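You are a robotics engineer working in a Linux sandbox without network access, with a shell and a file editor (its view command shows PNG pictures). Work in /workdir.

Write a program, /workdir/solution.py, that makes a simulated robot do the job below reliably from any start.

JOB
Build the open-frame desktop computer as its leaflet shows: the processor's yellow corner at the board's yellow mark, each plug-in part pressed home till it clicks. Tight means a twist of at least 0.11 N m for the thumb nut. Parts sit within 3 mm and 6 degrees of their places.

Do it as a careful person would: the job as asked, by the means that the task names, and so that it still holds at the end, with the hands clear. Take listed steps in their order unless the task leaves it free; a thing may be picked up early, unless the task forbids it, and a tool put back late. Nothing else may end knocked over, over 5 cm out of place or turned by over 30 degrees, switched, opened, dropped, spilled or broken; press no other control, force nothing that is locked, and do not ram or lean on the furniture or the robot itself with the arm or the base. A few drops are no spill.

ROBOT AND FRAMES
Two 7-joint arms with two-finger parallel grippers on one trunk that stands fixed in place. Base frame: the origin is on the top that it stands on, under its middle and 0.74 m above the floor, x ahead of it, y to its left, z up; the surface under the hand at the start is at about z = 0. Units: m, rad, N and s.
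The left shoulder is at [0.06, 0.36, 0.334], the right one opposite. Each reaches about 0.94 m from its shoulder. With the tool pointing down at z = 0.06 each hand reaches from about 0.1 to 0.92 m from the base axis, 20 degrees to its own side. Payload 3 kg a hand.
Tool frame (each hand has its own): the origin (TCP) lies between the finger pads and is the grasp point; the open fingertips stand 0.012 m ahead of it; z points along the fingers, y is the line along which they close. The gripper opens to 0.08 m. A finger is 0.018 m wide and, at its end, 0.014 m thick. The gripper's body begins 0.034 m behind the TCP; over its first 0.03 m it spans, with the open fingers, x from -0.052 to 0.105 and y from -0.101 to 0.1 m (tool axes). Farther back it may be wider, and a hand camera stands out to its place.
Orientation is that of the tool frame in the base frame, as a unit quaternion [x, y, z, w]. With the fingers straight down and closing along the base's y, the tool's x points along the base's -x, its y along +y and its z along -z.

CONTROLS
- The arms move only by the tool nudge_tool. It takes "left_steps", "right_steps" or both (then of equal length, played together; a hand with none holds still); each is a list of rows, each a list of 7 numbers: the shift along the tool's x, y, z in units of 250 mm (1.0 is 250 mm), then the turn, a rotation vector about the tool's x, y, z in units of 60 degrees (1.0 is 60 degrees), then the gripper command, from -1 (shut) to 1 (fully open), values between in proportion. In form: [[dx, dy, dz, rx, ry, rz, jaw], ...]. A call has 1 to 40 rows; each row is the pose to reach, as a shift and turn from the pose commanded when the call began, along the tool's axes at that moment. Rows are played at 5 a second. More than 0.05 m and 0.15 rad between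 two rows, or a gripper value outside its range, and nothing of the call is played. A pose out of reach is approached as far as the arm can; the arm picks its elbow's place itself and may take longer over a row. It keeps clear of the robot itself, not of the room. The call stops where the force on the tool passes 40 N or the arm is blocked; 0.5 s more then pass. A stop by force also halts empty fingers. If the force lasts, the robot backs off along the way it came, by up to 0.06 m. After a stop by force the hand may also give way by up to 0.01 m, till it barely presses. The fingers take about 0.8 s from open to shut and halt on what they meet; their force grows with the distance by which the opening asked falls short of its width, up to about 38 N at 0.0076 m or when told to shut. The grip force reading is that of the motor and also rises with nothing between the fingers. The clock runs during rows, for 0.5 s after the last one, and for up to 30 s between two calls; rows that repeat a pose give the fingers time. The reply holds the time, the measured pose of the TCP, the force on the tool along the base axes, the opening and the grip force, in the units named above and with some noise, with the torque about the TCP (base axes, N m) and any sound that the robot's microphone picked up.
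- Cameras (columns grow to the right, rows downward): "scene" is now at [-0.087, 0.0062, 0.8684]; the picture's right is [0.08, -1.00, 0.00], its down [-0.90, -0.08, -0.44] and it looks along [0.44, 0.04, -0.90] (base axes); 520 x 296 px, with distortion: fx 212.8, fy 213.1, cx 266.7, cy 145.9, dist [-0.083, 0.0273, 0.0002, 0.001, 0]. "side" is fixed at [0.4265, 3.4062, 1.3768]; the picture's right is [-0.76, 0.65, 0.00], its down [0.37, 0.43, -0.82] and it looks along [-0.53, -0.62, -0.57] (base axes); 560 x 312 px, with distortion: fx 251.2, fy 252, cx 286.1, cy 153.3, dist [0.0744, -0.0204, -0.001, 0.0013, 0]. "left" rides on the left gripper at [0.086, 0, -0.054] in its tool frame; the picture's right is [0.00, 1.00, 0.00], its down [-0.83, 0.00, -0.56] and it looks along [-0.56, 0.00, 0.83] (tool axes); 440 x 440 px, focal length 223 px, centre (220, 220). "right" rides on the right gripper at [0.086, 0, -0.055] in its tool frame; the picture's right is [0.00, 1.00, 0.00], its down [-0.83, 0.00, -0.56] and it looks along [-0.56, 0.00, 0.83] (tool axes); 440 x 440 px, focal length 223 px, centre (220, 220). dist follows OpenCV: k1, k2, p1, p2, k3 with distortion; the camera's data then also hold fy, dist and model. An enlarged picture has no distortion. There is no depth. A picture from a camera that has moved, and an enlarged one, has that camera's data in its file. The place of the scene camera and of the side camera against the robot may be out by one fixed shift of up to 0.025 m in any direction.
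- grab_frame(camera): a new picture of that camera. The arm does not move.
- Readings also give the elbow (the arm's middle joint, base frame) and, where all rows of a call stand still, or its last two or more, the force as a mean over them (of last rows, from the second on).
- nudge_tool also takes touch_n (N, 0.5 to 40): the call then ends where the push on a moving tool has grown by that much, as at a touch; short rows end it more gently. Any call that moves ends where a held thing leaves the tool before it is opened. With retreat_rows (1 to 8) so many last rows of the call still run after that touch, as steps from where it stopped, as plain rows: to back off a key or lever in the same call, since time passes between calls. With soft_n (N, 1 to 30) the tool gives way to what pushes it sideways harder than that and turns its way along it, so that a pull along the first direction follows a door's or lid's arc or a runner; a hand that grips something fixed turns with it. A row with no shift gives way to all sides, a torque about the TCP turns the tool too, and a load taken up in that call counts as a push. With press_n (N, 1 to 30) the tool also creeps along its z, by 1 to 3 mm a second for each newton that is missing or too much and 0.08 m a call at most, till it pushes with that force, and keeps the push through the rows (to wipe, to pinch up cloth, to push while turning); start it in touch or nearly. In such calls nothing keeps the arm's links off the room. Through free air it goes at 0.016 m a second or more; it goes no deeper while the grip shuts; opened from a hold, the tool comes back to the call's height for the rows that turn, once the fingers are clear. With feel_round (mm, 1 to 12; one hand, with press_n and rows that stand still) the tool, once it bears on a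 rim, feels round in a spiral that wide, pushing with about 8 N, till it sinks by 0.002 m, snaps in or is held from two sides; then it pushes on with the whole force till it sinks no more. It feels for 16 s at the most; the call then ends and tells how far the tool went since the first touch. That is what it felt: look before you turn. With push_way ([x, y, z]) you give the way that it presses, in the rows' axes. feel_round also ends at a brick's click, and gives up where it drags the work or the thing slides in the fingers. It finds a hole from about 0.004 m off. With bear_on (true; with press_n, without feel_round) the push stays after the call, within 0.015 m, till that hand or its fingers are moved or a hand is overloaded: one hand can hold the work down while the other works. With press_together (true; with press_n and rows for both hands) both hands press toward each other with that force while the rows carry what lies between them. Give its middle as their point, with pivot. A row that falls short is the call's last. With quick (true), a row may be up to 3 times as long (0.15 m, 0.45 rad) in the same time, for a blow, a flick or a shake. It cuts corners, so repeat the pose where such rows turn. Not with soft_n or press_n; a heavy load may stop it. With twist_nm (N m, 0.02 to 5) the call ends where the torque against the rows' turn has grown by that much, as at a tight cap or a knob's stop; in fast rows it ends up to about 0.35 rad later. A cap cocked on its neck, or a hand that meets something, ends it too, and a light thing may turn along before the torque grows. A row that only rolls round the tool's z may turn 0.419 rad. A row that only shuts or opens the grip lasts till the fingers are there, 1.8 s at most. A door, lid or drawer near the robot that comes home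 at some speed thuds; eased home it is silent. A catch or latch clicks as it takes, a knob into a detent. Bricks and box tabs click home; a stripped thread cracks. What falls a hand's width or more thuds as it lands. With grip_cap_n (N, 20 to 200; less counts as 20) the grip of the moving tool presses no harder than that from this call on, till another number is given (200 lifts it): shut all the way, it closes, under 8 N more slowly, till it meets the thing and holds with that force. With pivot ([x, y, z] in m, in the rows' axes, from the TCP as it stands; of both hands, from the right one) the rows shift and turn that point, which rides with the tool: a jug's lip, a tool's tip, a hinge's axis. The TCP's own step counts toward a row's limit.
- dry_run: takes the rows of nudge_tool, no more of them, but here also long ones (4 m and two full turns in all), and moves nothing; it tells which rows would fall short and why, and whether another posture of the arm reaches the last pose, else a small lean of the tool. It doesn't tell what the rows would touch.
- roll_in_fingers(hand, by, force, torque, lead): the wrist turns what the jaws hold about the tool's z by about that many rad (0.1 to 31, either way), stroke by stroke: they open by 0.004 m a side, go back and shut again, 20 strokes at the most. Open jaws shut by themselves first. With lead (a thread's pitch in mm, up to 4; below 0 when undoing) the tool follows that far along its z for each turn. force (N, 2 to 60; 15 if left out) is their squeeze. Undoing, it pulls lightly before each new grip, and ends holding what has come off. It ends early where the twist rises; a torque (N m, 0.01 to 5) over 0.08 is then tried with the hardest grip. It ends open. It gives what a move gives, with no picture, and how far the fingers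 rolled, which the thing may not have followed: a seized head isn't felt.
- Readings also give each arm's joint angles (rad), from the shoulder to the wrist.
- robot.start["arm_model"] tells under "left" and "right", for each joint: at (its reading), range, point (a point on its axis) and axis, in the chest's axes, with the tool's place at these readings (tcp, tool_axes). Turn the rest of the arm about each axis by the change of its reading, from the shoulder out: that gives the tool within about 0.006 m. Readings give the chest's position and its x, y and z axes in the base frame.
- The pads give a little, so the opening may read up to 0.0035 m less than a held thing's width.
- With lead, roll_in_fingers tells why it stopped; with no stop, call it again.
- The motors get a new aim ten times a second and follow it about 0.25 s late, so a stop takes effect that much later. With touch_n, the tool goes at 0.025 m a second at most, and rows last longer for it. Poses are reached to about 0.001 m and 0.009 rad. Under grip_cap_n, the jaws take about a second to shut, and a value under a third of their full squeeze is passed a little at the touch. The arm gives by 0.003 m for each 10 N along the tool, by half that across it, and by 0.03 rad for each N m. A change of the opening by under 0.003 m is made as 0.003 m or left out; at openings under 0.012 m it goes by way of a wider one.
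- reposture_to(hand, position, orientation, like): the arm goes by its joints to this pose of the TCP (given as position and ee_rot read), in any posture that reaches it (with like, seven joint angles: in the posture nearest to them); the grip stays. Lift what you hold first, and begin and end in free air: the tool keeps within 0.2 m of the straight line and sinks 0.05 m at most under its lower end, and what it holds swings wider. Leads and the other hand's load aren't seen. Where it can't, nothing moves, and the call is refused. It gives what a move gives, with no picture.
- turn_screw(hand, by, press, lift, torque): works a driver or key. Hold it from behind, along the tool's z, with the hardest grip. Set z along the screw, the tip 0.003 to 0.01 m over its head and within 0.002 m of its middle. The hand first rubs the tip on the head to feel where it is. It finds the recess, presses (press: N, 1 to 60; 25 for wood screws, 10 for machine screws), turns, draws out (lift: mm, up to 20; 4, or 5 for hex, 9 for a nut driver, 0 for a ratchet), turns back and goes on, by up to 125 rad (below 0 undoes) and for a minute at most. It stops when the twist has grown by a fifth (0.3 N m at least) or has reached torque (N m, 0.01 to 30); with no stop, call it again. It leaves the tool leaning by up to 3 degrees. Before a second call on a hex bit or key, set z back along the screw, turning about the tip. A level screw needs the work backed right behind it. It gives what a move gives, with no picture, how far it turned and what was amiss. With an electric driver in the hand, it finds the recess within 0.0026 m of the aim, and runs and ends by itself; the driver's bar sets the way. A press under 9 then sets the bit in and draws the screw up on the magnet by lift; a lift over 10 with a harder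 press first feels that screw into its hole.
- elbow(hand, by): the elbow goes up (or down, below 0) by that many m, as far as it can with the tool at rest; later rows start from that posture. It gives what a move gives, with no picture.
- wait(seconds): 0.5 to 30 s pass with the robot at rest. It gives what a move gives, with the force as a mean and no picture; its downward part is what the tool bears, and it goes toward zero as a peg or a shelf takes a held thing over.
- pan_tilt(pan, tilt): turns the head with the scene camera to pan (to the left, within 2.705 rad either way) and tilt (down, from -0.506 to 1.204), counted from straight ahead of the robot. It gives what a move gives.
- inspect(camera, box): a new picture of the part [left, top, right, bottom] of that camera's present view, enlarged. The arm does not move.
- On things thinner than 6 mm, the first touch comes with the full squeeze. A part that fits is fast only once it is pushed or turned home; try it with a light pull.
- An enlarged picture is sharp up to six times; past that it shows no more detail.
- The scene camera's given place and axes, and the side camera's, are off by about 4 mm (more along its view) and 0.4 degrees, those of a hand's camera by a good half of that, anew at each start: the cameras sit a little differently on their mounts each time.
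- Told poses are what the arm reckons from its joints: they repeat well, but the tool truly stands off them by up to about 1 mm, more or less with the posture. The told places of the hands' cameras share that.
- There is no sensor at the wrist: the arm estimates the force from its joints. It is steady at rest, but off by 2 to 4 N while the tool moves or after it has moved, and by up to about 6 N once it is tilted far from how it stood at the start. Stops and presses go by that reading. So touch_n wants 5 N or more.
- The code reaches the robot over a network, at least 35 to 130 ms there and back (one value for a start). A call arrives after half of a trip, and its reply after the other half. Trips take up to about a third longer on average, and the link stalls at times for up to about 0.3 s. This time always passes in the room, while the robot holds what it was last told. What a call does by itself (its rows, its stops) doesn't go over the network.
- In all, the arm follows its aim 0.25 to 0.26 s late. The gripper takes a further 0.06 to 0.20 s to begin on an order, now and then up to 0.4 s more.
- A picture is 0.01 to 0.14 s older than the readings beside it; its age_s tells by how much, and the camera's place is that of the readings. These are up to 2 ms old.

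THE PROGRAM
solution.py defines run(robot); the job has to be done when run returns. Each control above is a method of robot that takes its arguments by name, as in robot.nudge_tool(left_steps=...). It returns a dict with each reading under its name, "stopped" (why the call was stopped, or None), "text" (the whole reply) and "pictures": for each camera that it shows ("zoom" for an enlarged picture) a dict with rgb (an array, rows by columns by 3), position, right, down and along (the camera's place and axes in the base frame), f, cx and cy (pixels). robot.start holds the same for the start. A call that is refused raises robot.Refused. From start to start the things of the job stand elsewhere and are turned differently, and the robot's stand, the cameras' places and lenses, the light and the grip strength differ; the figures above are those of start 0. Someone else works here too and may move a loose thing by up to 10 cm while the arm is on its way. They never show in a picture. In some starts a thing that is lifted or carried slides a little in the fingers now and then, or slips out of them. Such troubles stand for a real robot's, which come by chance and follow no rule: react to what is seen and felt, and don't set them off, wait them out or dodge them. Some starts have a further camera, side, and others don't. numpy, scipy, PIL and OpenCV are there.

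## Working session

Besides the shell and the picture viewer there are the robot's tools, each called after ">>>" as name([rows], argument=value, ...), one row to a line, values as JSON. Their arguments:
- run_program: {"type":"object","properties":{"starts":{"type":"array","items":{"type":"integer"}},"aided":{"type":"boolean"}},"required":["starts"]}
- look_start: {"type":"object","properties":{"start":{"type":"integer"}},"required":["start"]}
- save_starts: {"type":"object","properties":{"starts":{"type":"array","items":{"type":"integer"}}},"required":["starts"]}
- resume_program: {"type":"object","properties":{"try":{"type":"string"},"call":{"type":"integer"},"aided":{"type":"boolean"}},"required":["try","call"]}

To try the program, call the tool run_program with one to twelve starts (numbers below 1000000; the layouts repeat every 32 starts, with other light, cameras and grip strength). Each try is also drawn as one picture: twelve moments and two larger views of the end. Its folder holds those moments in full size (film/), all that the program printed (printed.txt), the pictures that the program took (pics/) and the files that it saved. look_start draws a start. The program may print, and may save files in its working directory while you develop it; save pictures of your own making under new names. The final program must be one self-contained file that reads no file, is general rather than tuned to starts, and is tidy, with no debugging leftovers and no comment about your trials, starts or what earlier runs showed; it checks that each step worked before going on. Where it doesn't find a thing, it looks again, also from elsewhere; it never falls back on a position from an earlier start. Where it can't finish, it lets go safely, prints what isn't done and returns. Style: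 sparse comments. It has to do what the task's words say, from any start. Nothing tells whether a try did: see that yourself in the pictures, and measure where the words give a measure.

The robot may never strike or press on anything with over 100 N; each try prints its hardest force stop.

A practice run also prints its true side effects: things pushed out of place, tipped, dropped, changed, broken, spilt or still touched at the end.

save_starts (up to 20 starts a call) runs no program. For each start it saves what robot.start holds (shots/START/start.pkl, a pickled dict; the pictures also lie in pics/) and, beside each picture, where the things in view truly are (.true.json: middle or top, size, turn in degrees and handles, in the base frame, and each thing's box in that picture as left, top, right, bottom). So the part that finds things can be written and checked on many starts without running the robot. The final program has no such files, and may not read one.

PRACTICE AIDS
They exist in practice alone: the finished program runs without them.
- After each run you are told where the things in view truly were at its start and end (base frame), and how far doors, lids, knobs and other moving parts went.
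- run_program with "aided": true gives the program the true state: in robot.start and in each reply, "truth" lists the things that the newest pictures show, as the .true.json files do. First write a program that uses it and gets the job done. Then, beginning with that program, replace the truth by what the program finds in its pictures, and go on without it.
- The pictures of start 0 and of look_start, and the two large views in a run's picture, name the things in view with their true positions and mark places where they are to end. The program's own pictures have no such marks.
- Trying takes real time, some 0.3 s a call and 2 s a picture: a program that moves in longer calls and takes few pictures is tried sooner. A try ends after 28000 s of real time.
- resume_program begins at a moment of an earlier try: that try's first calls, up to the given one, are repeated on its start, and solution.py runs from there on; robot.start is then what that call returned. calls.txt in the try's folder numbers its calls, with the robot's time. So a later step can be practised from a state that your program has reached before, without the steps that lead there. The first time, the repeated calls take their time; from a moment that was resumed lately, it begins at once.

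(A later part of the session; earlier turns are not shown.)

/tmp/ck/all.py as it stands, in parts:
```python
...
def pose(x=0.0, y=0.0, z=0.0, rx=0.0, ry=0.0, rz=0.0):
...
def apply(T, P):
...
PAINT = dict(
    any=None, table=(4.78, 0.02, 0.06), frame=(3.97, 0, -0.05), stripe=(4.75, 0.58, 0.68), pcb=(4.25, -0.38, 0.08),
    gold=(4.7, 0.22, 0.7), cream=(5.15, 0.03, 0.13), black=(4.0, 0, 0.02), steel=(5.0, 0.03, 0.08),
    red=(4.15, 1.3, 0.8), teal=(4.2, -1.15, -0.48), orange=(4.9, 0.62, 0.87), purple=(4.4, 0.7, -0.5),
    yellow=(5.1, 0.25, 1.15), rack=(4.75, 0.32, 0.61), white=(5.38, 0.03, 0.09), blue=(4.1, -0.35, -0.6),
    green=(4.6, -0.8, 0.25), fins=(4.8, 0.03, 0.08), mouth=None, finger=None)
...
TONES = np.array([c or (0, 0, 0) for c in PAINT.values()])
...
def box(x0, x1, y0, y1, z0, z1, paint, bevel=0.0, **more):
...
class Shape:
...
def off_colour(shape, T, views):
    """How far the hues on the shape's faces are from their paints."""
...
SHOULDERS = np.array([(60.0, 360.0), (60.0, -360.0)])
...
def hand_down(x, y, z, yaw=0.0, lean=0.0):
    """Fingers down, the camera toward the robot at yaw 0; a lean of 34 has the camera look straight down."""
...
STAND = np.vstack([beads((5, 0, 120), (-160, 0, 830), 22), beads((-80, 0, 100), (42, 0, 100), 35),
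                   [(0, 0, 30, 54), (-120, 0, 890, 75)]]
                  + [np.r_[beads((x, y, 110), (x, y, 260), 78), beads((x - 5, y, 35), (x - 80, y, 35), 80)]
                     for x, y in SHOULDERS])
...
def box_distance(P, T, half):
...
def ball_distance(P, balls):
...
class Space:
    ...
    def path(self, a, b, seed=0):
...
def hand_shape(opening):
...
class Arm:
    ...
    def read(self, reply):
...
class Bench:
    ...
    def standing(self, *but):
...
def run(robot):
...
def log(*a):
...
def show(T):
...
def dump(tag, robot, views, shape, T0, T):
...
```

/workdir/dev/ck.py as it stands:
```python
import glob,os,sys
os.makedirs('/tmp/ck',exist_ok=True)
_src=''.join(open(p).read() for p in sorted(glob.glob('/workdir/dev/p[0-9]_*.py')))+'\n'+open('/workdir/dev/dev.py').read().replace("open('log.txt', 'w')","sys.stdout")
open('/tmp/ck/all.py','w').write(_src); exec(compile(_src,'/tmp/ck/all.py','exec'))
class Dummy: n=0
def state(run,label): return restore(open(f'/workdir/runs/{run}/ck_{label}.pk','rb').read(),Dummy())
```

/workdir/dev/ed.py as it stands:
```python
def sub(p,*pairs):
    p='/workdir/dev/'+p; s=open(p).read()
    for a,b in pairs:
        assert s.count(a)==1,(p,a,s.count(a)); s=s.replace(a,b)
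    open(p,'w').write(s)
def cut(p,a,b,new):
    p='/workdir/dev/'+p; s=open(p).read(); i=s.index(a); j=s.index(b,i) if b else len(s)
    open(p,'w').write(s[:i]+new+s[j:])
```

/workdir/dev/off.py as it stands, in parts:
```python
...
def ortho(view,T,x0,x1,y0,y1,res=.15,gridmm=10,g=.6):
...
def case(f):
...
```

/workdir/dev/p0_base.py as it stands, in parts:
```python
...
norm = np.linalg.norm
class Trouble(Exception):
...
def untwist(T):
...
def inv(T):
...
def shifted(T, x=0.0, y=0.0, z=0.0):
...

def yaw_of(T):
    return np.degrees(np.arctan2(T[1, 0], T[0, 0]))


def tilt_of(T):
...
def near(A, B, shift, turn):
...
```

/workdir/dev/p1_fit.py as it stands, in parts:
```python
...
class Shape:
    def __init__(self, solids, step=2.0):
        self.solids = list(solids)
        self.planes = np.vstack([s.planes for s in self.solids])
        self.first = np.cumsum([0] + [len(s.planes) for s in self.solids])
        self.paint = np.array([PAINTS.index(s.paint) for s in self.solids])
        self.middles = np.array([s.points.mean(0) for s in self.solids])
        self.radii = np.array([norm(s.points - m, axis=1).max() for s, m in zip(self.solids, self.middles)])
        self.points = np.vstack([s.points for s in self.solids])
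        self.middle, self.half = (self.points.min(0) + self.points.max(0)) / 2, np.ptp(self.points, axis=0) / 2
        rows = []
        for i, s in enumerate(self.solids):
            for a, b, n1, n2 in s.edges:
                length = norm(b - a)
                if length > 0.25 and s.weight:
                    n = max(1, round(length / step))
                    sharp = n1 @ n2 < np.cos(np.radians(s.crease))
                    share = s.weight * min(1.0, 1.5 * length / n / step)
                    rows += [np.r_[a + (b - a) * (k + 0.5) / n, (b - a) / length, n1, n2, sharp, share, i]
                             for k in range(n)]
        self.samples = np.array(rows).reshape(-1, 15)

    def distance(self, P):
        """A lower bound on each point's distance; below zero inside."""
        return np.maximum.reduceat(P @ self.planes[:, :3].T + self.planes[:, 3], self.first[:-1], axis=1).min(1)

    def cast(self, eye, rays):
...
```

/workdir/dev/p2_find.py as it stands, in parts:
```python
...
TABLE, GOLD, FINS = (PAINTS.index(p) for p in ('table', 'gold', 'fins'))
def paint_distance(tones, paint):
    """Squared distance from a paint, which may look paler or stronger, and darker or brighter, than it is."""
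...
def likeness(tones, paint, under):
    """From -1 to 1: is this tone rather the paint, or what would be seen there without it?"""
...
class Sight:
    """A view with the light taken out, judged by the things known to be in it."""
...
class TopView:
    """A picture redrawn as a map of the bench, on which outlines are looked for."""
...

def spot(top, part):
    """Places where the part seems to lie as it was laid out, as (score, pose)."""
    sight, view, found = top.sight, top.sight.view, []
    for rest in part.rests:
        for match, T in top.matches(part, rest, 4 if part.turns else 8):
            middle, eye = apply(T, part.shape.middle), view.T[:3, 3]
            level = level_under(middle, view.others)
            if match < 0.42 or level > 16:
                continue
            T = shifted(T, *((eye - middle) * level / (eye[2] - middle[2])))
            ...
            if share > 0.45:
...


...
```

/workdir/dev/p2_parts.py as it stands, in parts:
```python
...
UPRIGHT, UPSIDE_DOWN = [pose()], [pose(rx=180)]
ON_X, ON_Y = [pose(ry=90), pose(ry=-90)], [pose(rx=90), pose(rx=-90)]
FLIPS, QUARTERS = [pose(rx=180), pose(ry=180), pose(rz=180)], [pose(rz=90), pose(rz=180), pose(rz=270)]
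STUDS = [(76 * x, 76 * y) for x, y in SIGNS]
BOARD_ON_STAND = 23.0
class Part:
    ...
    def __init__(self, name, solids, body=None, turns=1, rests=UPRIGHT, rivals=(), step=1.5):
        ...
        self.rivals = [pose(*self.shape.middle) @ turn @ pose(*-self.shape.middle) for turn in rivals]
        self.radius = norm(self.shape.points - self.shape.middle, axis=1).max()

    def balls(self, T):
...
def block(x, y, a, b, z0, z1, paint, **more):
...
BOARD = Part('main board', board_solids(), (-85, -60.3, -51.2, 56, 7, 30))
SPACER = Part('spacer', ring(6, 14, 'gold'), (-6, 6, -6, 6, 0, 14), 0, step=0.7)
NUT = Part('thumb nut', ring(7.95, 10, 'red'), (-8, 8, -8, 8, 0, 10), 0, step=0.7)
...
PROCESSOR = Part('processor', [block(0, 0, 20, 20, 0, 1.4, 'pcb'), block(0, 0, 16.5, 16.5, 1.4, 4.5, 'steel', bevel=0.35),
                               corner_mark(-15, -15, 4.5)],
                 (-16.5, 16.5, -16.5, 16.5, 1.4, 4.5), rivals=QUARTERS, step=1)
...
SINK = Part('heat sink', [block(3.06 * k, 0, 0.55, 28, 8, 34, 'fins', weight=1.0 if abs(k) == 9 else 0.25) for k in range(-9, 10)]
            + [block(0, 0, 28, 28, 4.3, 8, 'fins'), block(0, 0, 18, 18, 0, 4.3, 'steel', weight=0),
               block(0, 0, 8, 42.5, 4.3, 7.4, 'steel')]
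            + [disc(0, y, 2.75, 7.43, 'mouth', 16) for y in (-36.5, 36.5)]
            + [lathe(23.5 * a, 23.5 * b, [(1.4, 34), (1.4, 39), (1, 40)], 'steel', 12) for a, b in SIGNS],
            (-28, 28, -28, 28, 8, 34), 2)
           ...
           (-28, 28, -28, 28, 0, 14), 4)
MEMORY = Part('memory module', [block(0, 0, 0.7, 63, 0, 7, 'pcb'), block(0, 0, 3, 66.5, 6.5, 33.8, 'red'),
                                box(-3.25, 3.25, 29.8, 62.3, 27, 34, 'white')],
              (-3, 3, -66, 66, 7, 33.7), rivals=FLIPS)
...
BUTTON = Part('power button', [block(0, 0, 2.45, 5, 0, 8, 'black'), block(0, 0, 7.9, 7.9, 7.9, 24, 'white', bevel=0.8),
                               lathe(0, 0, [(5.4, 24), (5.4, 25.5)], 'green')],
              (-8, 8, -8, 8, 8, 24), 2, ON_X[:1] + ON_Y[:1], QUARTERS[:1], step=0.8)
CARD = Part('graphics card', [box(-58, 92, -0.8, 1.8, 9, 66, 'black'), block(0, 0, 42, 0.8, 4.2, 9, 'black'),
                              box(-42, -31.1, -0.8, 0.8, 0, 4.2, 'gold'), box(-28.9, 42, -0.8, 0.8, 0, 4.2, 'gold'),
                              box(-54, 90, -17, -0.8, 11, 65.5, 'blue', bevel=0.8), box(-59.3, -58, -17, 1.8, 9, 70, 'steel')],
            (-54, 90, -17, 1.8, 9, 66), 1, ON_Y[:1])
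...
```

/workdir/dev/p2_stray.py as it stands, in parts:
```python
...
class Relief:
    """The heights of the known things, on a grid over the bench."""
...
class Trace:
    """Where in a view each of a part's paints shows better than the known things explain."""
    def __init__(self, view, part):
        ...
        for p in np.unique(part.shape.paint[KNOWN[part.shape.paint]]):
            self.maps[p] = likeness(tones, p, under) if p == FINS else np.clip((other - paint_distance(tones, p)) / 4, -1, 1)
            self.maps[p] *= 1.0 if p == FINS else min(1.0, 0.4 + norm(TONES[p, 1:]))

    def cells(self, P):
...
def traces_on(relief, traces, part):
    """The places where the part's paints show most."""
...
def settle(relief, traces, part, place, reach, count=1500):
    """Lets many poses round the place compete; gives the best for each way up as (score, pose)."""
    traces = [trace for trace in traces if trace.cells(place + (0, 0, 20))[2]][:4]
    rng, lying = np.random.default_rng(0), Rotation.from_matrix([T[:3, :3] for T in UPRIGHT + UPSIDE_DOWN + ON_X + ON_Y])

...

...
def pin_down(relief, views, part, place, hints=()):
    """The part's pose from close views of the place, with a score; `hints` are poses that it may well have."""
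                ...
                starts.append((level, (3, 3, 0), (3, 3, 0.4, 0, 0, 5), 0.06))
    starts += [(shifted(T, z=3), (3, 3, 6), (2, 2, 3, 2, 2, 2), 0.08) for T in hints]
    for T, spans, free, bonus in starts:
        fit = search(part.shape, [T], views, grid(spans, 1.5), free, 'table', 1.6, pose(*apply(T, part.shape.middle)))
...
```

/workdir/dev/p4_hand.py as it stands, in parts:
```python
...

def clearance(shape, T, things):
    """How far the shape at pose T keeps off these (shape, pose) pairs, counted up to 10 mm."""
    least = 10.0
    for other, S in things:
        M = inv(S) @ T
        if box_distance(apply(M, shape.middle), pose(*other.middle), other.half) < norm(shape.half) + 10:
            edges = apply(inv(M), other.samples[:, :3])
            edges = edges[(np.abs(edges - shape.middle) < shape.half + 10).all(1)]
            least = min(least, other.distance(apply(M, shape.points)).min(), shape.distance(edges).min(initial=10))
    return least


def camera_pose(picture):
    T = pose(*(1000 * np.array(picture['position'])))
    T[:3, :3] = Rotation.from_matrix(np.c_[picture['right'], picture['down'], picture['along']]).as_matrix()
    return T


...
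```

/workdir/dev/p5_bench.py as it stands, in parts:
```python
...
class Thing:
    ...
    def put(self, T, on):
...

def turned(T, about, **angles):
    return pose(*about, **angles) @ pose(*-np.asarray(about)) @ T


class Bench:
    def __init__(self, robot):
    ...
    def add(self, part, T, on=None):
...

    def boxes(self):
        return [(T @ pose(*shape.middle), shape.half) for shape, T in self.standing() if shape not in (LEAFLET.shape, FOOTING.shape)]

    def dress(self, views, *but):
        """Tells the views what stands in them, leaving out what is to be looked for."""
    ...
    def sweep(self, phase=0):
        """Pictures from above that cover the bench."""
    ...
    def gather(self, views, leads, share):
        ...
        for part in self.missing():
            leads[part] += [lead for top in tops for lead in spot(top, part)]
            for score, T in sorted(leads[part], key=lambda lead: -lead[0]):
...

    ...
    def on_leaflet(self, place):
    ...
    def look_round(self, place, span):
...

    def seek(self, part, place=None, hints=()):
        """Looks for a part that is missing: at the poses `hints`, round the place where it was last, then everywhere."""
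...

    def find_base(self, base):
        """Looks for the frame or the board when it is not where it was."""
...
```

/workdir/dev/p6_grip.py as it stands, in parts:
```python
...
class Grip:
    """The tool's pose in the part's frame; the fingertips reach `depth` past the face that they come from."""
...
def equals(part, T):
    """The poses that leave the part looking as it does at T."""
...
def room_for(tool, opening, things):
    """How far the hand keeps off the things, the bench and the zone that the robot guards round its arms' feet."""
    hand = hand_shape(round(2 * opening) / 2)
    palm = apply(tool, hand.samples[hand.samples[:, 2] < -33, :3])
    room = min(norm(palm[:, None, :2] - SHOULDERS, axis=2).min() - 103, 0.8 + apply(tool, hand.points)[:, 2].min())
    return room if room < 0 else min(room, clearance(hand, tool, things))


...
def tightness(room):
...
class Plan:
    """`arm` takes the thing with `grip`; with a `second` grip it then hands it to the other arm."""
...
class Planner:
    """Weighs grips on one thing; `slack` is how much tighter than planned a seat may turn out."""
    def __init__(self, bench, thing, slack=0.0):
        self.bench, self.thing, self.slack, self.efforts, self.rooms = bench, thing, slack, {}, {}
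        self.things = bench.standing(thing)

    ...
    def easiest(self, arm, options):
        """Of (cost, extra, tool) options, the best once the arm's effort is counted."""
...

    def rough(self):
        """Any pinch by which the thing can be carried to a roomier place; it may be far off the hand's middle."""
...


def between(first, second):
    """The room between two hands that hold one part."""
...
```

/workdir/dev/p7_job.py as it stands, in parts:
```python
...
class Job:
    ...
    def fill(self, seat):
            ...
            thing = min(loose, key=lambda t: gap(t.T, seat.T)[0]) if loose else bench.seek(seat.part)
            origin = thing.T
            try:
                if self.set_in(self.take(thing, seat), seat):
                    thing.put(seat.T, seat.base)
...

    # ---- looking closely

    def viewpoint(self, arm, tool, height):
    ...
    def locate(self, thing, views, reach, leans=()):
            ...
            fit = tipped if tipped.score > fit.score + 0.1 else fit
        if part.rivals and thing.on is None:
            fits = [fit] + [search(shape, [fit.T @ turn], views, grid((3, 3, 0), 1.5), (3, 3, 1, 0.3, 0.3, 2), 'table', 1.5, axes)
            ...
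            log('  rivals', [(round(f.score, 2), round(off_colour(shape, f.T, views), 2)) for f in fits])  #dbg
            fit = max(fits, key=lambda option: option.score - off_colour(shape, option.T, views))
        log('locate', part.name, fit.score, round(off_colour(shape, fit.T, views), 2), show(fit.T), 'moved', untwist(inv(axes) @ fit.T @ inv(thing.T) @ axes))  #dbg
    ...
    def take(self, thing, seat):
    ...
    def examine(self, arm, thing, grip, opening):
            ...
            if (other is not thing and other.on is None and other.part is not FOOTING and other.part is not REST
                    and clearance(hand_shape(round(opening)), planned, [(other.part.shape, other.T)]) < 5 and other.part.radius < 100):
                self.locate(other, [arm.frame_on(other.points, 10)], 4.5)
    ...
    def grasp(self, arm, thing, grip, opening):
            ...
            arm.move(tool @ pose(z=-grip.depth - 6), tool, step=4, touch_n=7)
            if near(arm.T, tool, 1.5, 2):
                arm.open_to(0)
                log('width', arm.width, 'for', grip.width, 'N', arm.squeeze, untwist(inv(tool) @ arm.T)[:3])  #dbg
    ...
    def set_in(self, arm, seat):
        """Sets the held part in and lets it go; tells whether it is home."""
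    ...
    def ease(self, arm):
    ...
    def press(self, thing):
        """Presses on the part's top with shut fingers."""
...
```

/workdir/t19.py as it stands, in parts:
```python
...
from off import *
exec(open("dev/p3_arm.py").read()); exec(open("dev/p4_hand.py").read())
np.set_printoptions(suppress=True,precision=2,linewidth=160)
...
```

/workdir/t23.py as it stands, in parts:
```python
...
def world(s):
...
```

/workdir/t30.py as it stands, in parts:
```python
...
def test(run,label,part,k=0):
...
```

View /workdir/v/a.png

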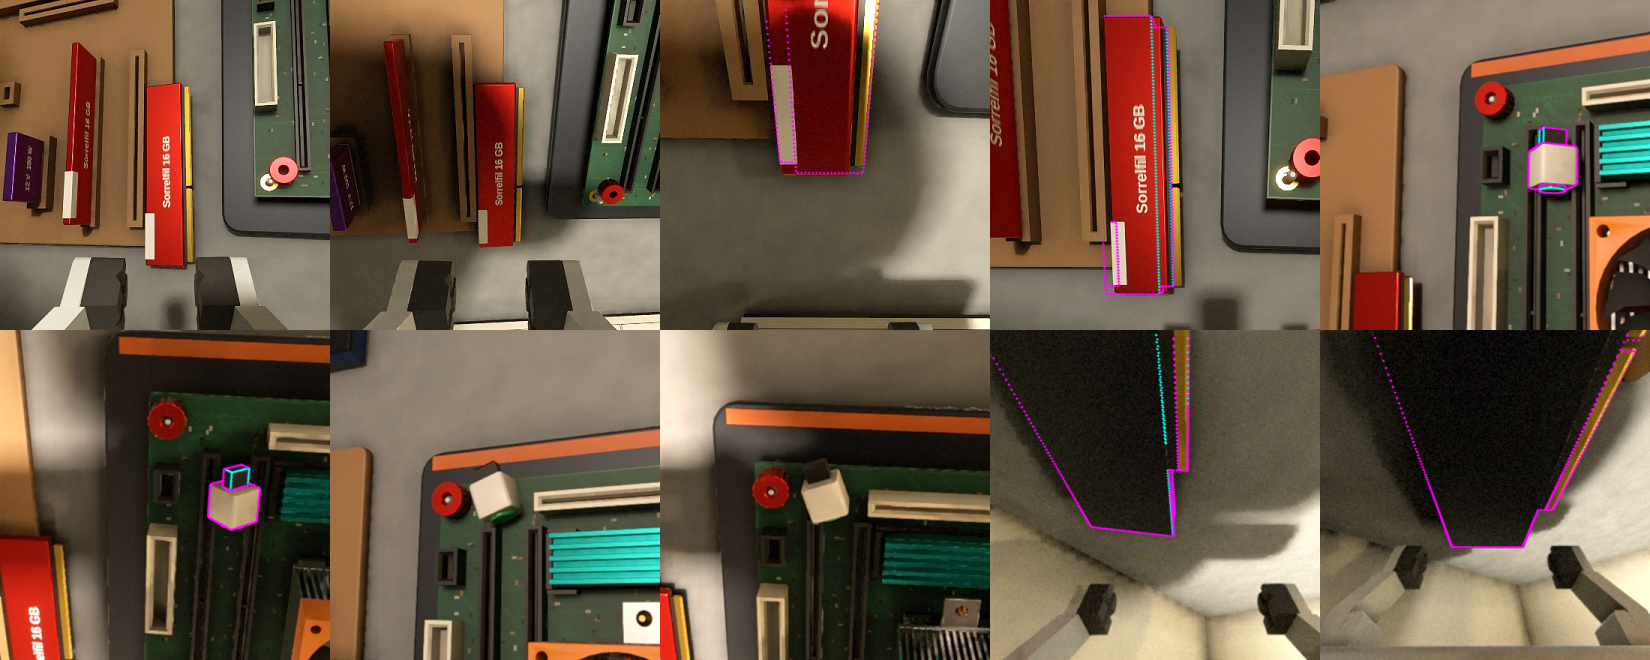

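```bash
cd /workdir && cat > dev/plot.py <<'EOF'
def top_plot(bench, c, span=150, extra=(), px=500):
    im=np.full((px,px,3),255,np.uint8); k=px/2/span
    def uv(P): return np.c_[px/2-(P[:,1]-c[1])*k, px/2-(P[:,0]-c[0])*k].astype(np.int32)
    sol=[(apply(T,s.points),s.paint) for sh,T in bench.standing() for s in sh.solids]
    for P,paint in sorted(sol,key=lambda a:a[0][:,2].max()):
        t=PAINT[paint] or (3.5,0,0); g=t[0]-.3*t[1]+.2*(t[2]-t[1]/2); col=np.exp([g+t[1],g,g+t[1]/2-t[2]]).clip(0,255)
        h=cv2.convexHull(uv(P)); cv2.fillPoly(im,[h],col.tolist()); cv2.polylines(im,[h],True,(0,0,0),1)
    for T,h in bench.room[:2]:
        cv2.polylines(im,[cv2.convexHull(uv(apply(T,np.array(list(itertools.product((-1,1),repeat=3)))*h)))],True,(255,0,0),2)
    for sh,T in extra:
        for s in sh.solids: cv2.polylines(im,[cv2.convexHull(uv(apply(T,s.points)))],True,(255,0,255),1)
    return im
def sheet(ims,out,cols):
    h,w=ims[0].shape[:2]; r=(len(ims)+cols-1)//cols; M=np.zeros((r*h,cols*w,3),np.uint8)
    for k,i in enumerate(ims): M[k//cols*h:k//cols*h+h,k%cols*w:k%cols*w+w]=i
    cv2.imwrite(out,M[:,:,::-1])
EOF
cat >> dev/ck.py <<'EOF'
exec(open('/workdir/dev/plot.py').read())
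EOF
cat > /tmp/t.py <<'EOF'
import sys; sys.path.insert(0,'/workdir/dev')
from ck import *
job=state('034_start33',0); b=job.bench; th=[t for t in b.things if t.part is CARD][0]
tool=th.refused[0][1]
ims=[top_plot(b,th.middle,160,[(hand_shape(73),tool)])]
import off
sh,T0,T,vs,n=off.case('runs/034_start32/1656_pin.pk')
im=off.ortho(vs[0],T@pose(ry=-90)@pose(z=3),-8,42,-75,75,.15,10); ims.append(cv2.resize(im,(500,500))[:500,:500]); cv2.imwrite('v/b.png',np.rot90(im)[:,:,::-1])
sheet(ims[:1],'v/a.png',1)
a=cv2.imread('v/a.png'); c=cv2.imread('v/b.png'); M=np.zeros((500,500+c.shape[1],3),np.uint8); M[:,:500]=a; M[:c.shape[0],500:]=c; cv2.imwrite('v/a.png',M); print(show(T),T[:3,:3])
EOF
python3 /tmp/t.py; cat t23.py
```

```text
[423.621 -50.548  10.48   89.556  90.      0.   ] [[ 0.     1.     0.008]
 [ 0.     0.008 -1.   ]
 [-1.     0.    -0.   ]]
"""offline: plans for every part in all 16 layouts, from the truth"""
import sys,time; sys.path.insert(0,'/workdir/dev')
exec(open('/workdir/dev/ck.py').read())
import json,multiprocessing
def world(s):
    job=state('030_start3','survey'); b=job.bench; b.things=[]; b.add(FOOTING,pose())
    seen={}
    for l in json.load(open(glob.glob(f'/workdir/runs/00[89]_start{s}/truth.json')[0])):
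        for t in l or []: seen[t['name'],tuple(np.round(t['centre'],2))]=t
    N={'open computer frame':FRAME,'main board':BOARD,'brass spacer':SPACER,'thumb nut':NUT,'processor':PROCESSOR,'graphics card':CARD,'power button module':BUTTON,'drive module':DRIVE,'heat sink':SINK,'cooling fan':FAN,'processor block':PAD,'card holder':HOLDER,'computer leaflet':LEAFLET}
    ly=0; lx=590
    for t in seen.values():
        p=N.get(t['name']); c=1000*np.array(t['centre'])
        if p is None: continue
        if p is LEAFLET: lx,ly=c[0]-47,c[1]; continue
        if any(x.part is p and norm(x.middle[:2]-c[:2])<12 for x in b.things): continue
        T=pose(*c[:2],max(0,1000*t['foot_top_z'][0])*(p in(BOARD,BUTTON,PROCESSOR)),rz=t['yaw'])@laid(p,pose(rx=90) if p in(CARD,BUTTON) else pose())
        th=b.add(p,T)
        if p is FRAME: T[2,3]=0; b.frame=th
        if p is BOARD: b.board=th; b.add(REST,shifted(T,z=-T[2,3]))
        if p is HOLDER: b.holder=th; [b.add(q,X,th) for q,X in IN_HOLDER]
    b.leaflet=b.add(LEAFLET,pose(lx,ly,0,rz=-90)); b.mat=pose(0,ly); b.furnish(); job.list_seats()
    return job
def test(s):
    job=world(s); b=job.bench; out=[]; t0=time.time()
    for seat in job.seats:
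        loose=[t for t in b.things if t.part is seat.part and not t.fitted]
        if not loose: out.append('?'+seat.part.name[:4]); continue
        th=min(loose,key=lambda t:gap(t.T,seat.T)[0]); pl=Planner(b,th); p=pl.direct(seat); k=''
        if p.cost>16: p=min(p,pl.relayed(seat),key=lambda o:o.cost); k='h'*(p.second is not None)
        txt='%s%.0f%s'%(seat.part.name.split()[-1][:2],p.cost,k)
        if p.cost>14:
            r=pl.rough(); txt+='[(%d,%d) rough %.0f %s]'%(*th.middle[:2],r.cost,r.arm and (r.arm.side[0],round(tilt_of(r.tool)),r.opening,round(r.grip.depth-6)))
        out.append(txt); th.put(seat.T,seat.base); th.fitted=True
        if seat.part is BOARD: th.put(th.T,None)
    return '%d %s  %.0fs'%(s,' '.join(out),time.time()-t0)
if __name__=='__main__':
    with multiprocessing.Pool(os.cpu_count()) as P:
        for l in P.imap(test,[int(a) for a in sys.argv[1:]] or range(16)): print(l,flush=True)
```

View /workdir/v/a.png

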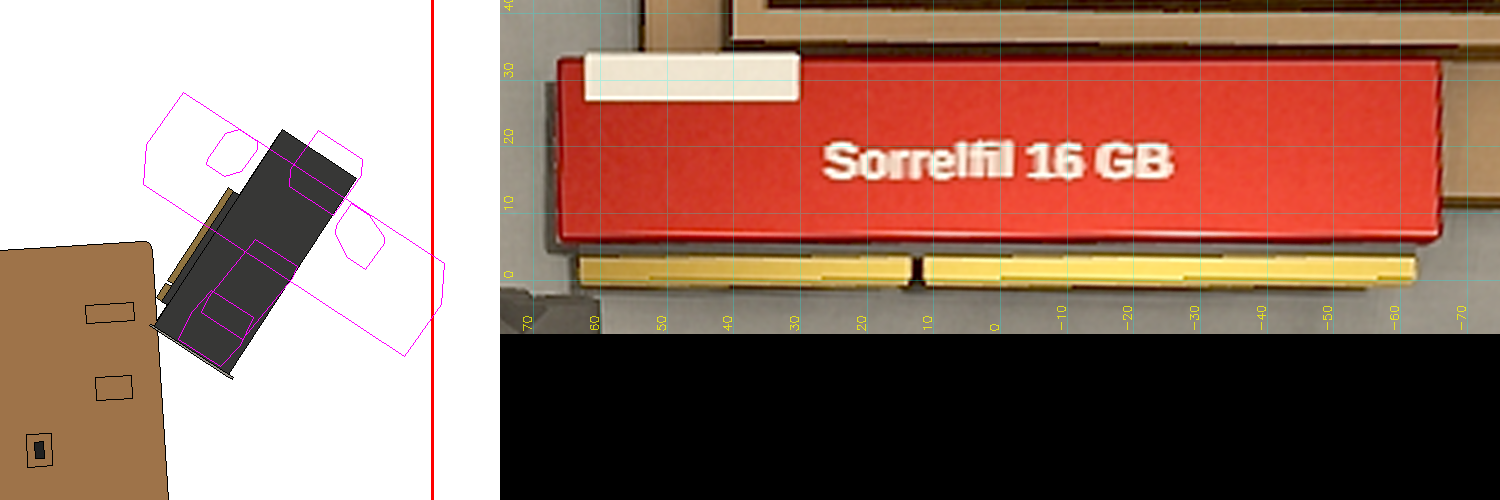

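```bash
cd /workdir && cat > /tmp/e.py <<'EOF'
import sys; sys.path.insert(0,'/workdir/dev')
from ed import *
sub('p2_parts.py',
 ("[block(0, 0, 0.7, 63, 0, 7, 'pcb'), block(0, 0, 3, 66.5, 6.5, 33.8, 'red'),\n                                box(",
  "[block(0, 0, 0.7, 63, 0, 4, 'gold'), block(0, 0, 0.7, 63, 4, 7, 'pcb'),\n                                block(0, 0, 3, 66.5, 6.3, 33.8, 'red'), box("),
 ("ON_X, ON_Y = [pose(ry=90), pose(ry=-90)], [pose(rx=90), pose(rx=-90)]\n","ON_X, ON_Y = [pose(ry=90), pose(ry=-90)], [pose(rx=90), pose(rx=-90)]\nANY_WAY = UPRIGHT + UPSIDE_DOWN + ON_X + ON_Y\n"))
sub('p2_stray.py',("for T in UPRIGHT + UPSIDE_DOWN + ON_X + ON_Y]","for T in ANY_WAY]"),
 ("""likeness(tones, p, under) if p == FINS else np.clip((other - paint_distance(tones, p)) / 4, -1, 1)
            self.maps[p] *= 1.0 if p == FINS else min(1.0, 0.4 + norm(TONES[p, 1:]))
""","""np.clip((other - paint_distance(tones, p)) / 4, -1, 1) * min(1.0, 0.4 + norm(TONES[p, 1:]))
        if FINS in part.shape.paint:
            self.maps[FINS] = 0.6 * cv2.morphologyEx(np.float32(likeness(tones, FINS, under)), cv2.MORPH_OPEN, np.ones((8, 8)))
"""))
sub('p2_find.py',
 ('''def spot(top, part):
    """Places where the part seems to lie as it was laid out, as (score, pose)."""''','''def spot(top, part, rests):
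    """Places where the part seems to lie in one of these ways, as (score, pose)."""'''),
 ("for rest in part.rests:","for rest in rests:"))
sub('p5_bench.py',("spot(top, part)]","spot(top, part, part.rests)]"))
cut('p5_bench.py','    def seek(','    def find_base','''    def leads(self, relief, views, part):
        """The few likeliest poses of a missing part: by its outline if it has little colour, and by its paints."""
        found, traces = [], [Trace(view, part) for view in views]
        if part in (SINK, CARD):
            for top in [TopView(Sight(view), 2.5, self.bounds) for view in views]:
                found += [(2 * score - 1, T) for score, T in spot(top, part, ANY_WAY)]
        found += [settle(relief, traces, part, place, part.radius / 2 + 8, 400)[0] for place in traces_on(relief, traces, part)]
        found = [(score, T) for score, T in found if not self.on_leaflet(apply(T, part.shape.middle))]
        found.sort(key=lambda lead: -lead[0])
        log('leads', part.name, *[np.r_[10 * score, apply(T, part.shape.middle), tilt_of(T)] for score, T in found[:6]])  #dbg
        return [T for score, T in found if score > max(0.1, 0.4 * found[0][0])]

    def seek(self, part, place=None, hints=()):
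        """Looks for a part that is missing: at the poses `hints`, round the place where it was last, then everywhere."""
        relief, tried, leads = Relief(self.standing(), self.bounds), [], list(hints)
        for look in range(0 if place is not None else 3, 6):
            if look:
                views = self.look_round(np.r_[place[:2], 20], 50 + 120 * look) if look < 3 else self.dress(self.sweep(look - 2))
                dump('seek', self.robot, views, part.shape, pose(), pose())  #dbg
                leads = self.leads(relief, views, part)
            middles, count = [apply(T, part.shape.middle) for T in leads], len(tried)
            for middle in middles:
                if len(tried) < count + 3 and all(norm(middle - other) > 15 for _, _, other in tried):
                    views = self.look_round(middle, part.radius + 55)
                    guesses = [T for T, other in zip(leads, middles) if norm(middle - other) < 25][:4]
                    tried.append((*pin_down(relief, views, part, middle, guesses), middle if look else middle + 99))
                    dump('pin', self.robot, views, part.shape, np.array(guesses), tried[-1][1])  #dbg
                    if tried[-1][0] > 0.8:
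                        break
            score, T, _ = max(tried, key=lambda option: option[0], default=(0, None, None))
            if score > 0.8 - 0.15 * min(look, 1) - 0.03 * look:
                log('FOUND', part.name, score, show(T), apply(T, part.shape.middle))  #dbg
                return self.add(part, T)
        raise Trouble(f'the {part.name} was not found')

''')
sub('p2_stray.py',("    starts += [(shifted(T, z=3), (3, 3, 6), (2, 2, 3, 2, 2, 2), 0.08) for T in hints]\n",
 "    starts += [(turned(T, apply(T, part.shape.middle), rz=turn), (4.5, 4.5, 6), (3, 3, 3, 2, 2, 3), 0.04)\n               for T in hints for turn in (0, -4, 4)]\n"))
sub('p5_bench.py',('''def turned(T, about, **angles):
    return pose(*about, **angles) @ pose(*-np.asarray(about)) @ T


''',''),
 ('''    def boxes(self):''','''    def walls(self):
        return [(Shape([box(*np.outer(half, (-1, 1)).ravel(), 'any')], 1e4), T) for T, half in self.room]

    def boxes(self):'''))
sub('p0_base.py',('def yaw_of(T):','''def turned(T, about, **angles):
    return pose(*about, **angles) @ pose(*-np.asarray(about)) @ T


def yaw_of(T):'''))
sub('p6_grip.py',("self.things = bench.standing(thing)","self.things = bench.standing(thing) + bench.walls()[:2]"))
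cut('p6_grip.py','    def rough(self):','def between(','''    def pinch(self, v):
        """Judges a pinch given by yaw, lean, roll and a shift from the thing's middle: (cost, (grip, opening), tool)."""
        thing = self.thing
        tool = hand_down(*thing.middle, *v[:2]) @ pose(rx=v[2]) @ pose(v[3], 0, v[5])
        P = apply(inv(tool) @ thing.T, thing.part.shape.samples[:, :3])
        P = P[(np.abs(P[:, 0]) < 9) & (P[:, 2] < 12)]
        if len(P) < 4 or P[:, 2].min() < -26 or not 3 < np.ptp(P[:, 1]) < 72:
            return np.inf, None, None
        width, middle = np.ptp(P[:, 1]), (P[:, 1].max() + P[:, 1].min()) / 2
        ends = [P[side * (P[:, 1] - middle) > width / 2 - 0.5] for side in (-1, 1)]
        hold = min(np.minimum(9 - np.abs(end[:, 0]), 12 - end[:, 2]).max() for end in ends)
        aside = np.sign(v[4]) * np.clip(abs(v[4]) - 25, 0, 38 - width / 2)
        tool, opening = tool @ pose(y=middle + aside), np.clip(width + 2 * abs(aside) + 9, 12, 80)
        skew = 1 - np.abs(tool[:3, 1] @ thing.T[:3, :3]).max() if thing.part.turns else 0
        cost = 8 / (hold + 0.01) + 20 * skew + abs(v[1]) / 40 + abs(v[2]) / 15 + abs(v[3]) / 40 + abs(aside) / 6
        if cost < 25:
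            wrist = np.array([apply(tool, (0, 0, -back)) for back in (130, 190, 250, 310)])
            free = min([ball_distance(wrist, STAND).min() - 20] + [box_distance(wrist, *b).min() for b in self.bench.room]) - 55
            room = min(room_for(tool, jaw, self.things) for jaw in np.linspace(opening, width, 2 + int(abs(aside) / 6)))
            cost += min(tightness(room), 30 - room) + max(0, 10 - free) / 5
        else:
            cost += 60
        return cost, (Grip(inv(thing.T) @ tool, width, 18 - P[:, 2].min(), rough=True), opening), tool

    def rough(self):
        """Any pinch by which the thing can be carried to a roomier place."""
        rng, reach = np.random.default_rng(len(self.thing.refused)), self.thing.part.radius
        low, high = np.array([(-180, -35, -25, -reach - 6, -60, -reach / 2 - 12), (180, 60, 25, reach + 6, 60, 6)])
        seeds = rng.uniform(low, high, (2500, 6))
        seeds[:, 1:3] *= rng.random((2500, 2)) < (0.7, 0.3)
        options = []
        for v in sorted(seeds, key=lambda v: self.pinch(v)[0])[:24]:
            best = self.pinch(v)
            for spread in 0.97 ** np.arange(70):
                step = rng.normal(size=6) * spread * (12, 12, 8, 5, 15, 3) * (rng.random(6) < 0.5)
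                trial = self.pinch(v + step)
                v, best = (v + step, trial) if trial[0] < best[0] else (v, best)
            options += [best] * int(best[0] < 30)
        log('pinches', np.array([option[0] for option in options]))  #dbg
        (cost, extra, tool), arm = min(((self.easiest(arm, options), arm) for arm in self.bench.arms), key=lambda pair: pair[0][0])
        return Plan() if tool is None else Plan(cost, arm, *extra, tool)


''')
sub('p7_job.py',
 ("if part.rivals and thing.on is None:","if part in (PROCESSOR, BUTTON) and thing.on is None:"),
 ("fit = max(fits, key=lambda option: option.score - off_colour(shape, option.T, views))","fit = max(fits, key=lambda option: option.score - off_colour(shape, option.T, views) + 0.02 * (option is fit))"),
 ("            if near(arm.T, tool, 1.5, 2):\n","            if near(arm.T, tool, np.clip(0.3 * grip.depth, 1.5, 3.5), 2):\n                self.ease(arm)\n"),
 ('''            origin = thing.T
            try:
                if self.set_in(self.take(thing, seat), seat):''','''            origin = thing.T
            try:
                if self.fell_in(thing, seat) or self.set_in(self.take(thing, seat), seat):'''),
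 ('''    # ---- looking closely
''','''    def fell_in(self, thing, seat):
        """A part that has dropped into its seat needs no more than a press."""
        clicks = self.bench.clicks
        for T in equals(seat.part, seat.T):
            off = untwist(inv(T) @ thing.T)
            if thing.part is SPACER and norm(thing.middle - apply(T, SPACER.shape.middle)) < 4 and abs(thing.T[2, 2]) > 0.98:
                return True
            if thing.part is not NUT and np.abs(off[:2]).max() < 1.6 and off[2] < seat.mouth - 0.8 and norm(off[3:]) < 4:
                seat.local = inv(seat.base.T) @ T
                thing.put(T, None)
                if seat.clicks:
                    self.press(thing)
                return self.bench.clicks > clicks or not seat.clicks
        return False

    # ---- looking closely
'''))
EOF
python3 /tmp/e.py; OMP_NUM_THREADS=1 python3 t30.py
```

```text
memory module [ 395.21 -129.65    9.19    0.01    0.02  -90.01] [ 395.2  -129.66   26.19] 0
   3.810026740262058 ('right', array([  0. , -34.2,  31.7, 180. ,   0. , -90. ]), np.float64(6.0), np.float64(22.0)) 3.4s
   8.744434924161022 ('right', array([  0. ,  57. ,  23.7, 180. ,   0. ,  90. ]), np.float64(6.0), np.float64(22.0)) 12.4s
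pinches 1.1,1.2,1.1,1.8,1.1,1.4,1.2,1.1,1.5,1.3,2.6,1.4,2.4,2.4,3.0,2.4,2.7,2.1,1.4,1.9,1.8,2.7,2.8,1.1
   1.1330164068952095 ('right', array([ -0.01,  -0.09,  31.72, 179.91,   0.48, -89.55]), np.float64(6.130472811805051), np.float64(15.13047281180505)) 13.2s
memory module [ 422.83  -85.67   12.47   98.64   89.69 -170.87] [422.68 -68.67  12.46] 0
   inf None 0.0s
   14.307332980895282 ('right', array([ -7.69, -63.  ,  17.  ,  90.  ,   0.  , 120.  ]), np.float64(34.0), np.float64(50.0)) 15.5s
pinches 6.0,4.7,7.5,5.3,3.8,3.8,3.7,7.4,8.9,5.9,4.4,15.5,10.6,4.0,18.6,17.5,4.6,4.5
   4.305600719200243 ('right', array([ -4.67, -64.83,  17.06, -89.89,  -1.9 , -92.95]), np.float64(33.98773505277839), np.float64(42.98773505277839)) 9.1s
power button [288.58   0.7   37.16  46.27  89.73  79.2 ] [299.28   7.63  37.21] 4
   inf None 0.0s
   8.192467443502316 ('left', array([  6.,   0.,   4.,   0., -90.,   0.]), np.float64(16.0), np.float64(32.0)) 29.5s
pinches 3.0,2.8,2.5,2.6,2.8,3.7,2.7,2.8,2.4,2.6,2.5,3.8,2.9,2.6,2.6,2.7,2.6,2.8,2.6,3.5,3.6,4.4,2.5,5.9
   2.5902416091122396 ('left', array([-14.24,   0.01,  16.84,  71.15,  87.19,  70.83]), np.float64(16.476559040671873), np.float64(25.476559040671873)) 40.6s
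graphics card [ 457.3  -515.96   27.06   98.4     0.58  -33.19] [ 452.53 -552.89   14.27] 1
   inf None 0.0s
   inf None 2.1s
pinches 1.4,1.4,2.5,1.4,1.6,3.2,3.3,1.8,2.0,4.0,1.3,2.8,2.5,1.4,1.8,1.9,3.0,2.2,2.0,2.1,2.6,3.3,4.1,1.7
   1.67420321819226 ('right', array([  18.67,   -1.46,   33.29,  -81.6 ,   -0.33, -179.46]), np.float64(65.7464815078567), np.float64(74.7464815078567)) 5.2s
```

```bash
cd /workdir && cat > /tmp/t.py <<'EOF'
import sys; sys.path.insert(0,'/workdir')
from t30 import *
import cProfile,pstats
cProfile.run("test('034_start32',2,BUTTON)",'/tmp/p'); pstats.Stats('/tmp/p').sort_stats('tottime').print_stats(8)
print(len(BOARD.shape.samples),len(BOARD.shape.planes),len(hand_shape(20).planes),len(hand_shape(20).samples),len(hand_shape(20).points),len(SINK.shape.samples))
EOF
OMP_NUM_THREADS=1 python3 /tmp/t.py | tail -16 | cut -c1-150
```

```text
   Ordered by: internal time
   List reduced from 308 to 8 due to restriction <8>

   ncalls  tottime  percall  cumtime  percall filename:lineno(function)
   463140   18.491    0.000   18.491    0.000 {method 'reduceat' of 'numpy.ufunc' objects}
  2216108   14.333    0.000   14.333    0.000 {method 'reduce' of 'numpy.ufunc' objects}
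    26807    9.365    0.000   74.907    0.003 /tmp/ck/all.py:1059(clearance)
   463140    8.517    0.000   33.623    0.000 /tmp/ck/all.py:185(distance)
  1378647    7.423    0.000    7.633    0.000 /tmp/ck/all.py:55(apply)
   442014    4.781    0.000    6.651    0.000 /tmp/ck/all.py:26(pose)
  1101614    4.000    0.000    5.880    0.000 /tmp/ck/all.py:44(inv)


7566 499 52 918 56 5164
```

```bash
cd /workdir && cat > /tmp/e.py <<'EOF'
import sys; sys.path.insert(0,'/workdir/dev')
from ed import *
sub('p1_fit.py',("""        return np.maximum.reduceat(P @ self.planes[:, :3].T + self.planes[:, 3], self.first[:-1], axis=1).min(1)
""","""        heights = self.planes[:, :3] @ P.T + self.planes[:, 3:]
        if len(P) < 60:
            return np.maximum.reduceat(heights, self.first[:-1]).min(0)
        return np.min([heights[a:b].max(0) for a, b in zip(self.first, self.first[1:])], 0)
"""))
cut('p4_hand.py','def clearance(','def camera_pose','''def clearance(shape, T, things):
    """How far the shape at pose T keeps off these (shape, pose) pairs, counted up to 6 mm."""
    least, back = 6.0, inv(T)
    middles = apply(back, [S[:3, :3] @ other.middle + S[:3, 3] for other, S in things])
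    for apart, (other, S) in zip(shape.distance(middles), things):
        if apart < other.radius + least:
            corners = apply(inv(S) @ T, shape.points)
            low, high = corners.min(0) - least, corners.max(0) + least
            if (low < other.middle + other.half).all() and (high > other.middle - other.half).all():
                edges = other.edges[:, other.edges[2] > low[2]].T
                least = min(least, other.distance(corners).min(), shape.distance(apply(back @ S, edges)).min(initial=least))
    return least


''')
sub('p1_fit.py',("np.ptp(self.points, axis=0) / 2\n","np.ptp(self.points, axis=0) / 2\n        self.radius = norm(self.points - self.middle, axis=1).max()\n"),
 ("        self.samples = np.array(rows).reshape(-1, 15)\n","        self.samples = np.array(rows).reshape(-1, 15)\n        self.edges = self.samples[:, :3].T.copy()\n"))
sub('p2_parts.py',("        self.radius = norm(self.shape.points - self.shape.middle, axis=1).max()\n","        self.radius = self.shape.radius\n"))
sub('p6_grip.py',("least = 10.0","least = 6.0"),
 ("""    palm = apply(tool, hand.samples[hand.samples[:, 2] < -33, :3])
    room = min(norm(palm[:, None, :2] - SHOULDERS, axis=2).min() - 103, 0.8 + apply(tool, hand.points)[:, 2].min())
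""","""    palm = apply(tool, hand.samples[hand.samples[:, 2] < -33, :3])[:, :2] - SHOULDERS[int(tool[1, 3] < 0)]
    room = min(norm(palm, axis=1).min() - 103, 0.8 + apply(tool, hand.points)[:, 2].min())
"""))
sub('p7_job.py',("[(other.part.shape, other.T)]) < 5 and","[(other.part.shape, other.T)]) < 5 and"))
EOF
python3 /tmp/e.py; OMP_NUM_THREADS=1 python3 /tmp/t.py | tail -24 | cut -c1-150
```

```text
power button [288.58   0.7   37.16  46.27  89.73  79.2 ] [299.28   7.63  37.21] 4
   inf None 0.0s
   8.192467443502313 ('left', array([  6.,   0.,   4.,   0., -90.,   0.]), np.float64(16.0), np.float64(32.0)) 13.7s
pinches 3.0,2.8,2.5,2.6,2.8,3.7,2.7,2.8,2.4,2.6,2.5,3.8,2.9,2.6,2.6,2.7,2.6,2.8,2.6,3.5,3.6,4.4,2.5,5.9
   2.590241609112238 ('left', array([-14.24,   0.01,  16.84,  71.15,  87.19,  70.83]), np.float64(16.476559040671873), np.float64(25.476559040671873))
Sat Dec 26 04:34:44 2026    /tmp/p

         17213641 function calls (17138358 primitive calls) in 33.065 seconds

   Ordered by: internal time
   List reduced from 308 to 8 due to restriction <8>

   ncalls  tottime  percall  cumtime  percall filename:lineno(function)
   178495   12.102    0.000   16.795    0.000 /tmp/ck/all.py:187(distance)
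    26879    4.516    0.000   25.816    0.001 /tmp/ck/all.py:1064(clearance)
  1609580    3.974    0.000    3.974    0.000 {method 'reduce' of 'numpy.ufunc' objects}
   350814    2.111    0.000    2.222    0.000 /tmp/ck/all.py:55(apply)
   102704    1.672    0.000    1.672    0.000 {method 'reduceat' of 'numpy.ufunc' objects}
   229543    0.840    0.000    1.255    0.000 /tmp/ck/all.py:44(inv)
      156    0.535    0.003    3.195    0.020 /tmp/ck/all.py:164(__init__)


7566 499 52 918 56 5164
```

```bash
cd /workdir && sed -i "s/job=state('030_start3','survey')/job=state('034_start32','survey')/; s/r=pl.rough(); txt/r=pl.rough(); txt/" t23.py && sed -i "s/^def test(s):/def log(*a): pass\ndef test(s):/" t23.py && time OMP_NUM_THREADS=1 python3 t23.py 2>&1 | cut -c1-330
```

```text
0 sp3 sp3 sp3 sp3 bo2 nu6 nu6 nu4 nu4 dr7 pr10 st2 ca2 si2 fa3 mo4 mo10 bu8h mo3 ca7h  28s
1 sp3 sp3 sp3 sp5 bo2 nu7 nu6 nu5 nu4 dr7 pr10 ?boot ?wire si2 fa3 ?memo ?memo bu8h ?powe cainf[(452,-553) rough 3 ('r', 172, np.float64(75.5973501923365), 15)]  33s
2 sp3 sp3 spinf[(160,286) rough 3 ('l', 127, np.float64(20.99989795926512), 12)] sp3 bo2 nu7 nu8 nu4 nu4 dr7 pr9 ?boot ?wire si2 ?fan ?memo ?memo bu11h ?powe ca7h  43s
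3 spinf[(170,395) rough 5 ('l', 146, np.float64(21.081425870315876), 8)] sp3 sp5 sp3 bo2 nu7 nu6 nuinf[(48,250) rough 11 ('r', 151, np.float64(80.0), 8)] nu4 dr7 pr9 st2 ca2 si2 fa3 mo4 mo10 bu10h mo3 ca7h  50s
4 sp5 sp3 sp3 sp3 bo2 nu7 nu6 nu4 nu4 dr7 pr9 st2 ca2 si2 fa3 mo4 mo10 bu15h[(232,-382) rough 2 ('r', 180, np.float64(34.93974494981951), 10)] mo3 ca7h  34s
5 sp3 sp3 sp3 sp3 bo2 nu7 nu6 nu7 nu4 dr11 pr12 ?boot ?wire ?heat ?fan ?memo ?memo bu8h ?powe ca7h  25s
6 sp3 sp3 sp3 sp3 bo2 nu7 nu6 nu5 nu4 dr7 pr11 ?boot ?wire ?heat ?fan ?memo ?memo buinf[(377,-163) rough 2 ('r', 179, np.float64(34.76435185642883), 12)] ?powe ca6h  53s
7 sp5 sp4 sp3 sp5 bo2 nu7 nu6 nu4 nu4 dr7 pr9 ?boot ?wire si3 fa3 ?memo ?memo bu8h ?powe cainf[(394,-575) rough 4 ('r', 153, np.float64(15.05354777546549), 14)]  29s
8 sp3 sp3 spinf[(49,230) rough 3 ('r', 155, np.float64(21.011071550849234), 10)] sp3 bo2 nu7 nu6 nu5 nu5 dr7 pr9 ?boot ?wire si2 fa3 ?memo ?memo bu8h ?powe ca7h  39s
9 sp3 sp3 sp3 sp3 bo2 nu7 nu6 nu5 nu4 dr8 pr9 ?boot ?wire si3 fa3 ?memo ?memo bu16h[(244,-332) rough 2 ('r', 180, np.float64(34.5208855135388), 16)] ?powe ca6h  31s
10 sp3 sp3 sp3 sp3 bo2 nu7 nu6 nu4 nu4 ?driv pr10 ?boot ?wire ?heat ?fan ?memo ?memo ?powe ?powe ca7h  13s
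11 sp3 sp3 sp3 sp3 bo2 nu7 nu6 nu4 nu4 dr7 pr10 st2 ca2 si2 fa3 mo4 mo10 bu8h mo3 ca7h  31s
12 spinf[(39,244) rough 4 ('r', 145, np.float64(21.13532456949014), 8)] sp3 sp3 spinf[(201,340) rough inf None] bo3 nu10 nu6 nu5 nu4 dr7 pr10 st2 ca2 si2 fa3 mo4 mo10 buinf[(5,-236) rough 3 ('r', 135, np.float64(24.973516644294225), 11)] mo3 ca9h  49s
13 sp3 sp3 sp3 sp3 bo2 nu6 nu6 nu4 nu4 dr7 pr9 ?boot ?wire ?heat ?fan ?memo ?memo buinf[(211,-329) rough 2 ('l', 174, np.float64(34.690283811040686), 13)] ?powe cainf[(140,-193) rough 2 ('l', 180, np.float64(75.35940063375747), 13)]  28s
14 sp3 sp3 sp3 sp3 bo2 nu7 nu6 nu4 nu4 dr7 pr10 ?boot ?wire si2 fa3 ?memo ?memo bu8h ?powe cainf[(242,-260) rough 2 ('l', 178, np.float64(75.51192817170237), 11)]  26s
15 sp3 sp3 sp3 sp4 bo2 nu7 nu6 nu5 nu4 dr7 pr11 ?boot ?wire si2 fa3 ?memo ?memo bu9h ?powe cainf[(154,-216) rough 3 ('l', 172, np.float64(14.894852616051153), 11)]  27s
real	4m34.415s
user	7m20.596s
sys	1m35.327s
```

```bash
cd /workdir && python3 - <<'EOF'
import sys; sys.path.insert(0,'/workdir/dev')
from ed import *
sub('p6_grip.py',("+ abs(v[3]) / 40 + abs(aside) / 6\n","+ abs(v[3]) / 40 + (abs(middle) + abs(aside)) / 6\n"))
EOF
cat > /tmp/t.py <<'EOF'
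import sys; sys.path.insert(0,'/workdir')
exec(open('/workdir/t23.py').read().split('def log')[0])
ims=[]
for s,part,xy in (12,SPACER,(201,340)),(3,NUT,(48,250)),(7,CARD,(394,-575)),(15,CARD,(154,-216)):
    job=world(s); b=job.bench; th=min([t for t in b.things if t.part is part],key=lambda t:norm(t.middle[:2]-xy))
    r=Planner(b,th).rough(); print(r.cost,r.arm and (show(r.tool),r.grip.width,r.opening))
    ims.append(top_plot(b,th.middle,170,[(hand_shape(round(r.opening)),r.tool)] if r.arm else [],400))
sheet(ims,'v/a.png',4)
EOF
OMP_NUM_THREADS=1 python3 /tmp/t.py
```

```text
pinches 
inf None
pinches 12.4
13.158468623928012 (array([ 21.92, 233.23,  19.91, 176.77, -47.12, 114.92]), np.float64(15.85895393425157), np.float64(80.0))
pinches 19.6,16.0,18.5,22.0
16.6386306122057 (array([ 447.35, -549.24,   19.81, -180.  ,  -36.21, -135.17]), np.float64(70.42298983279755), np.float64(80.0))
pinches 3.6,3.7,3.6,3.5,7.3,8.7,8.0,9.8,13.5,15.8,19.1,18.8,3.5,18.9,23.1,22.8,16.6,20.1,23.8,9.3,3.7,3.7,3.6,3.2
3.6784932264321326 (array([ 114.12, -173.28,   21.4 , -179.73,  -23.34,  -46.55]), np.float64(66.47974682240186), np.float64(75.47974682240186))
```

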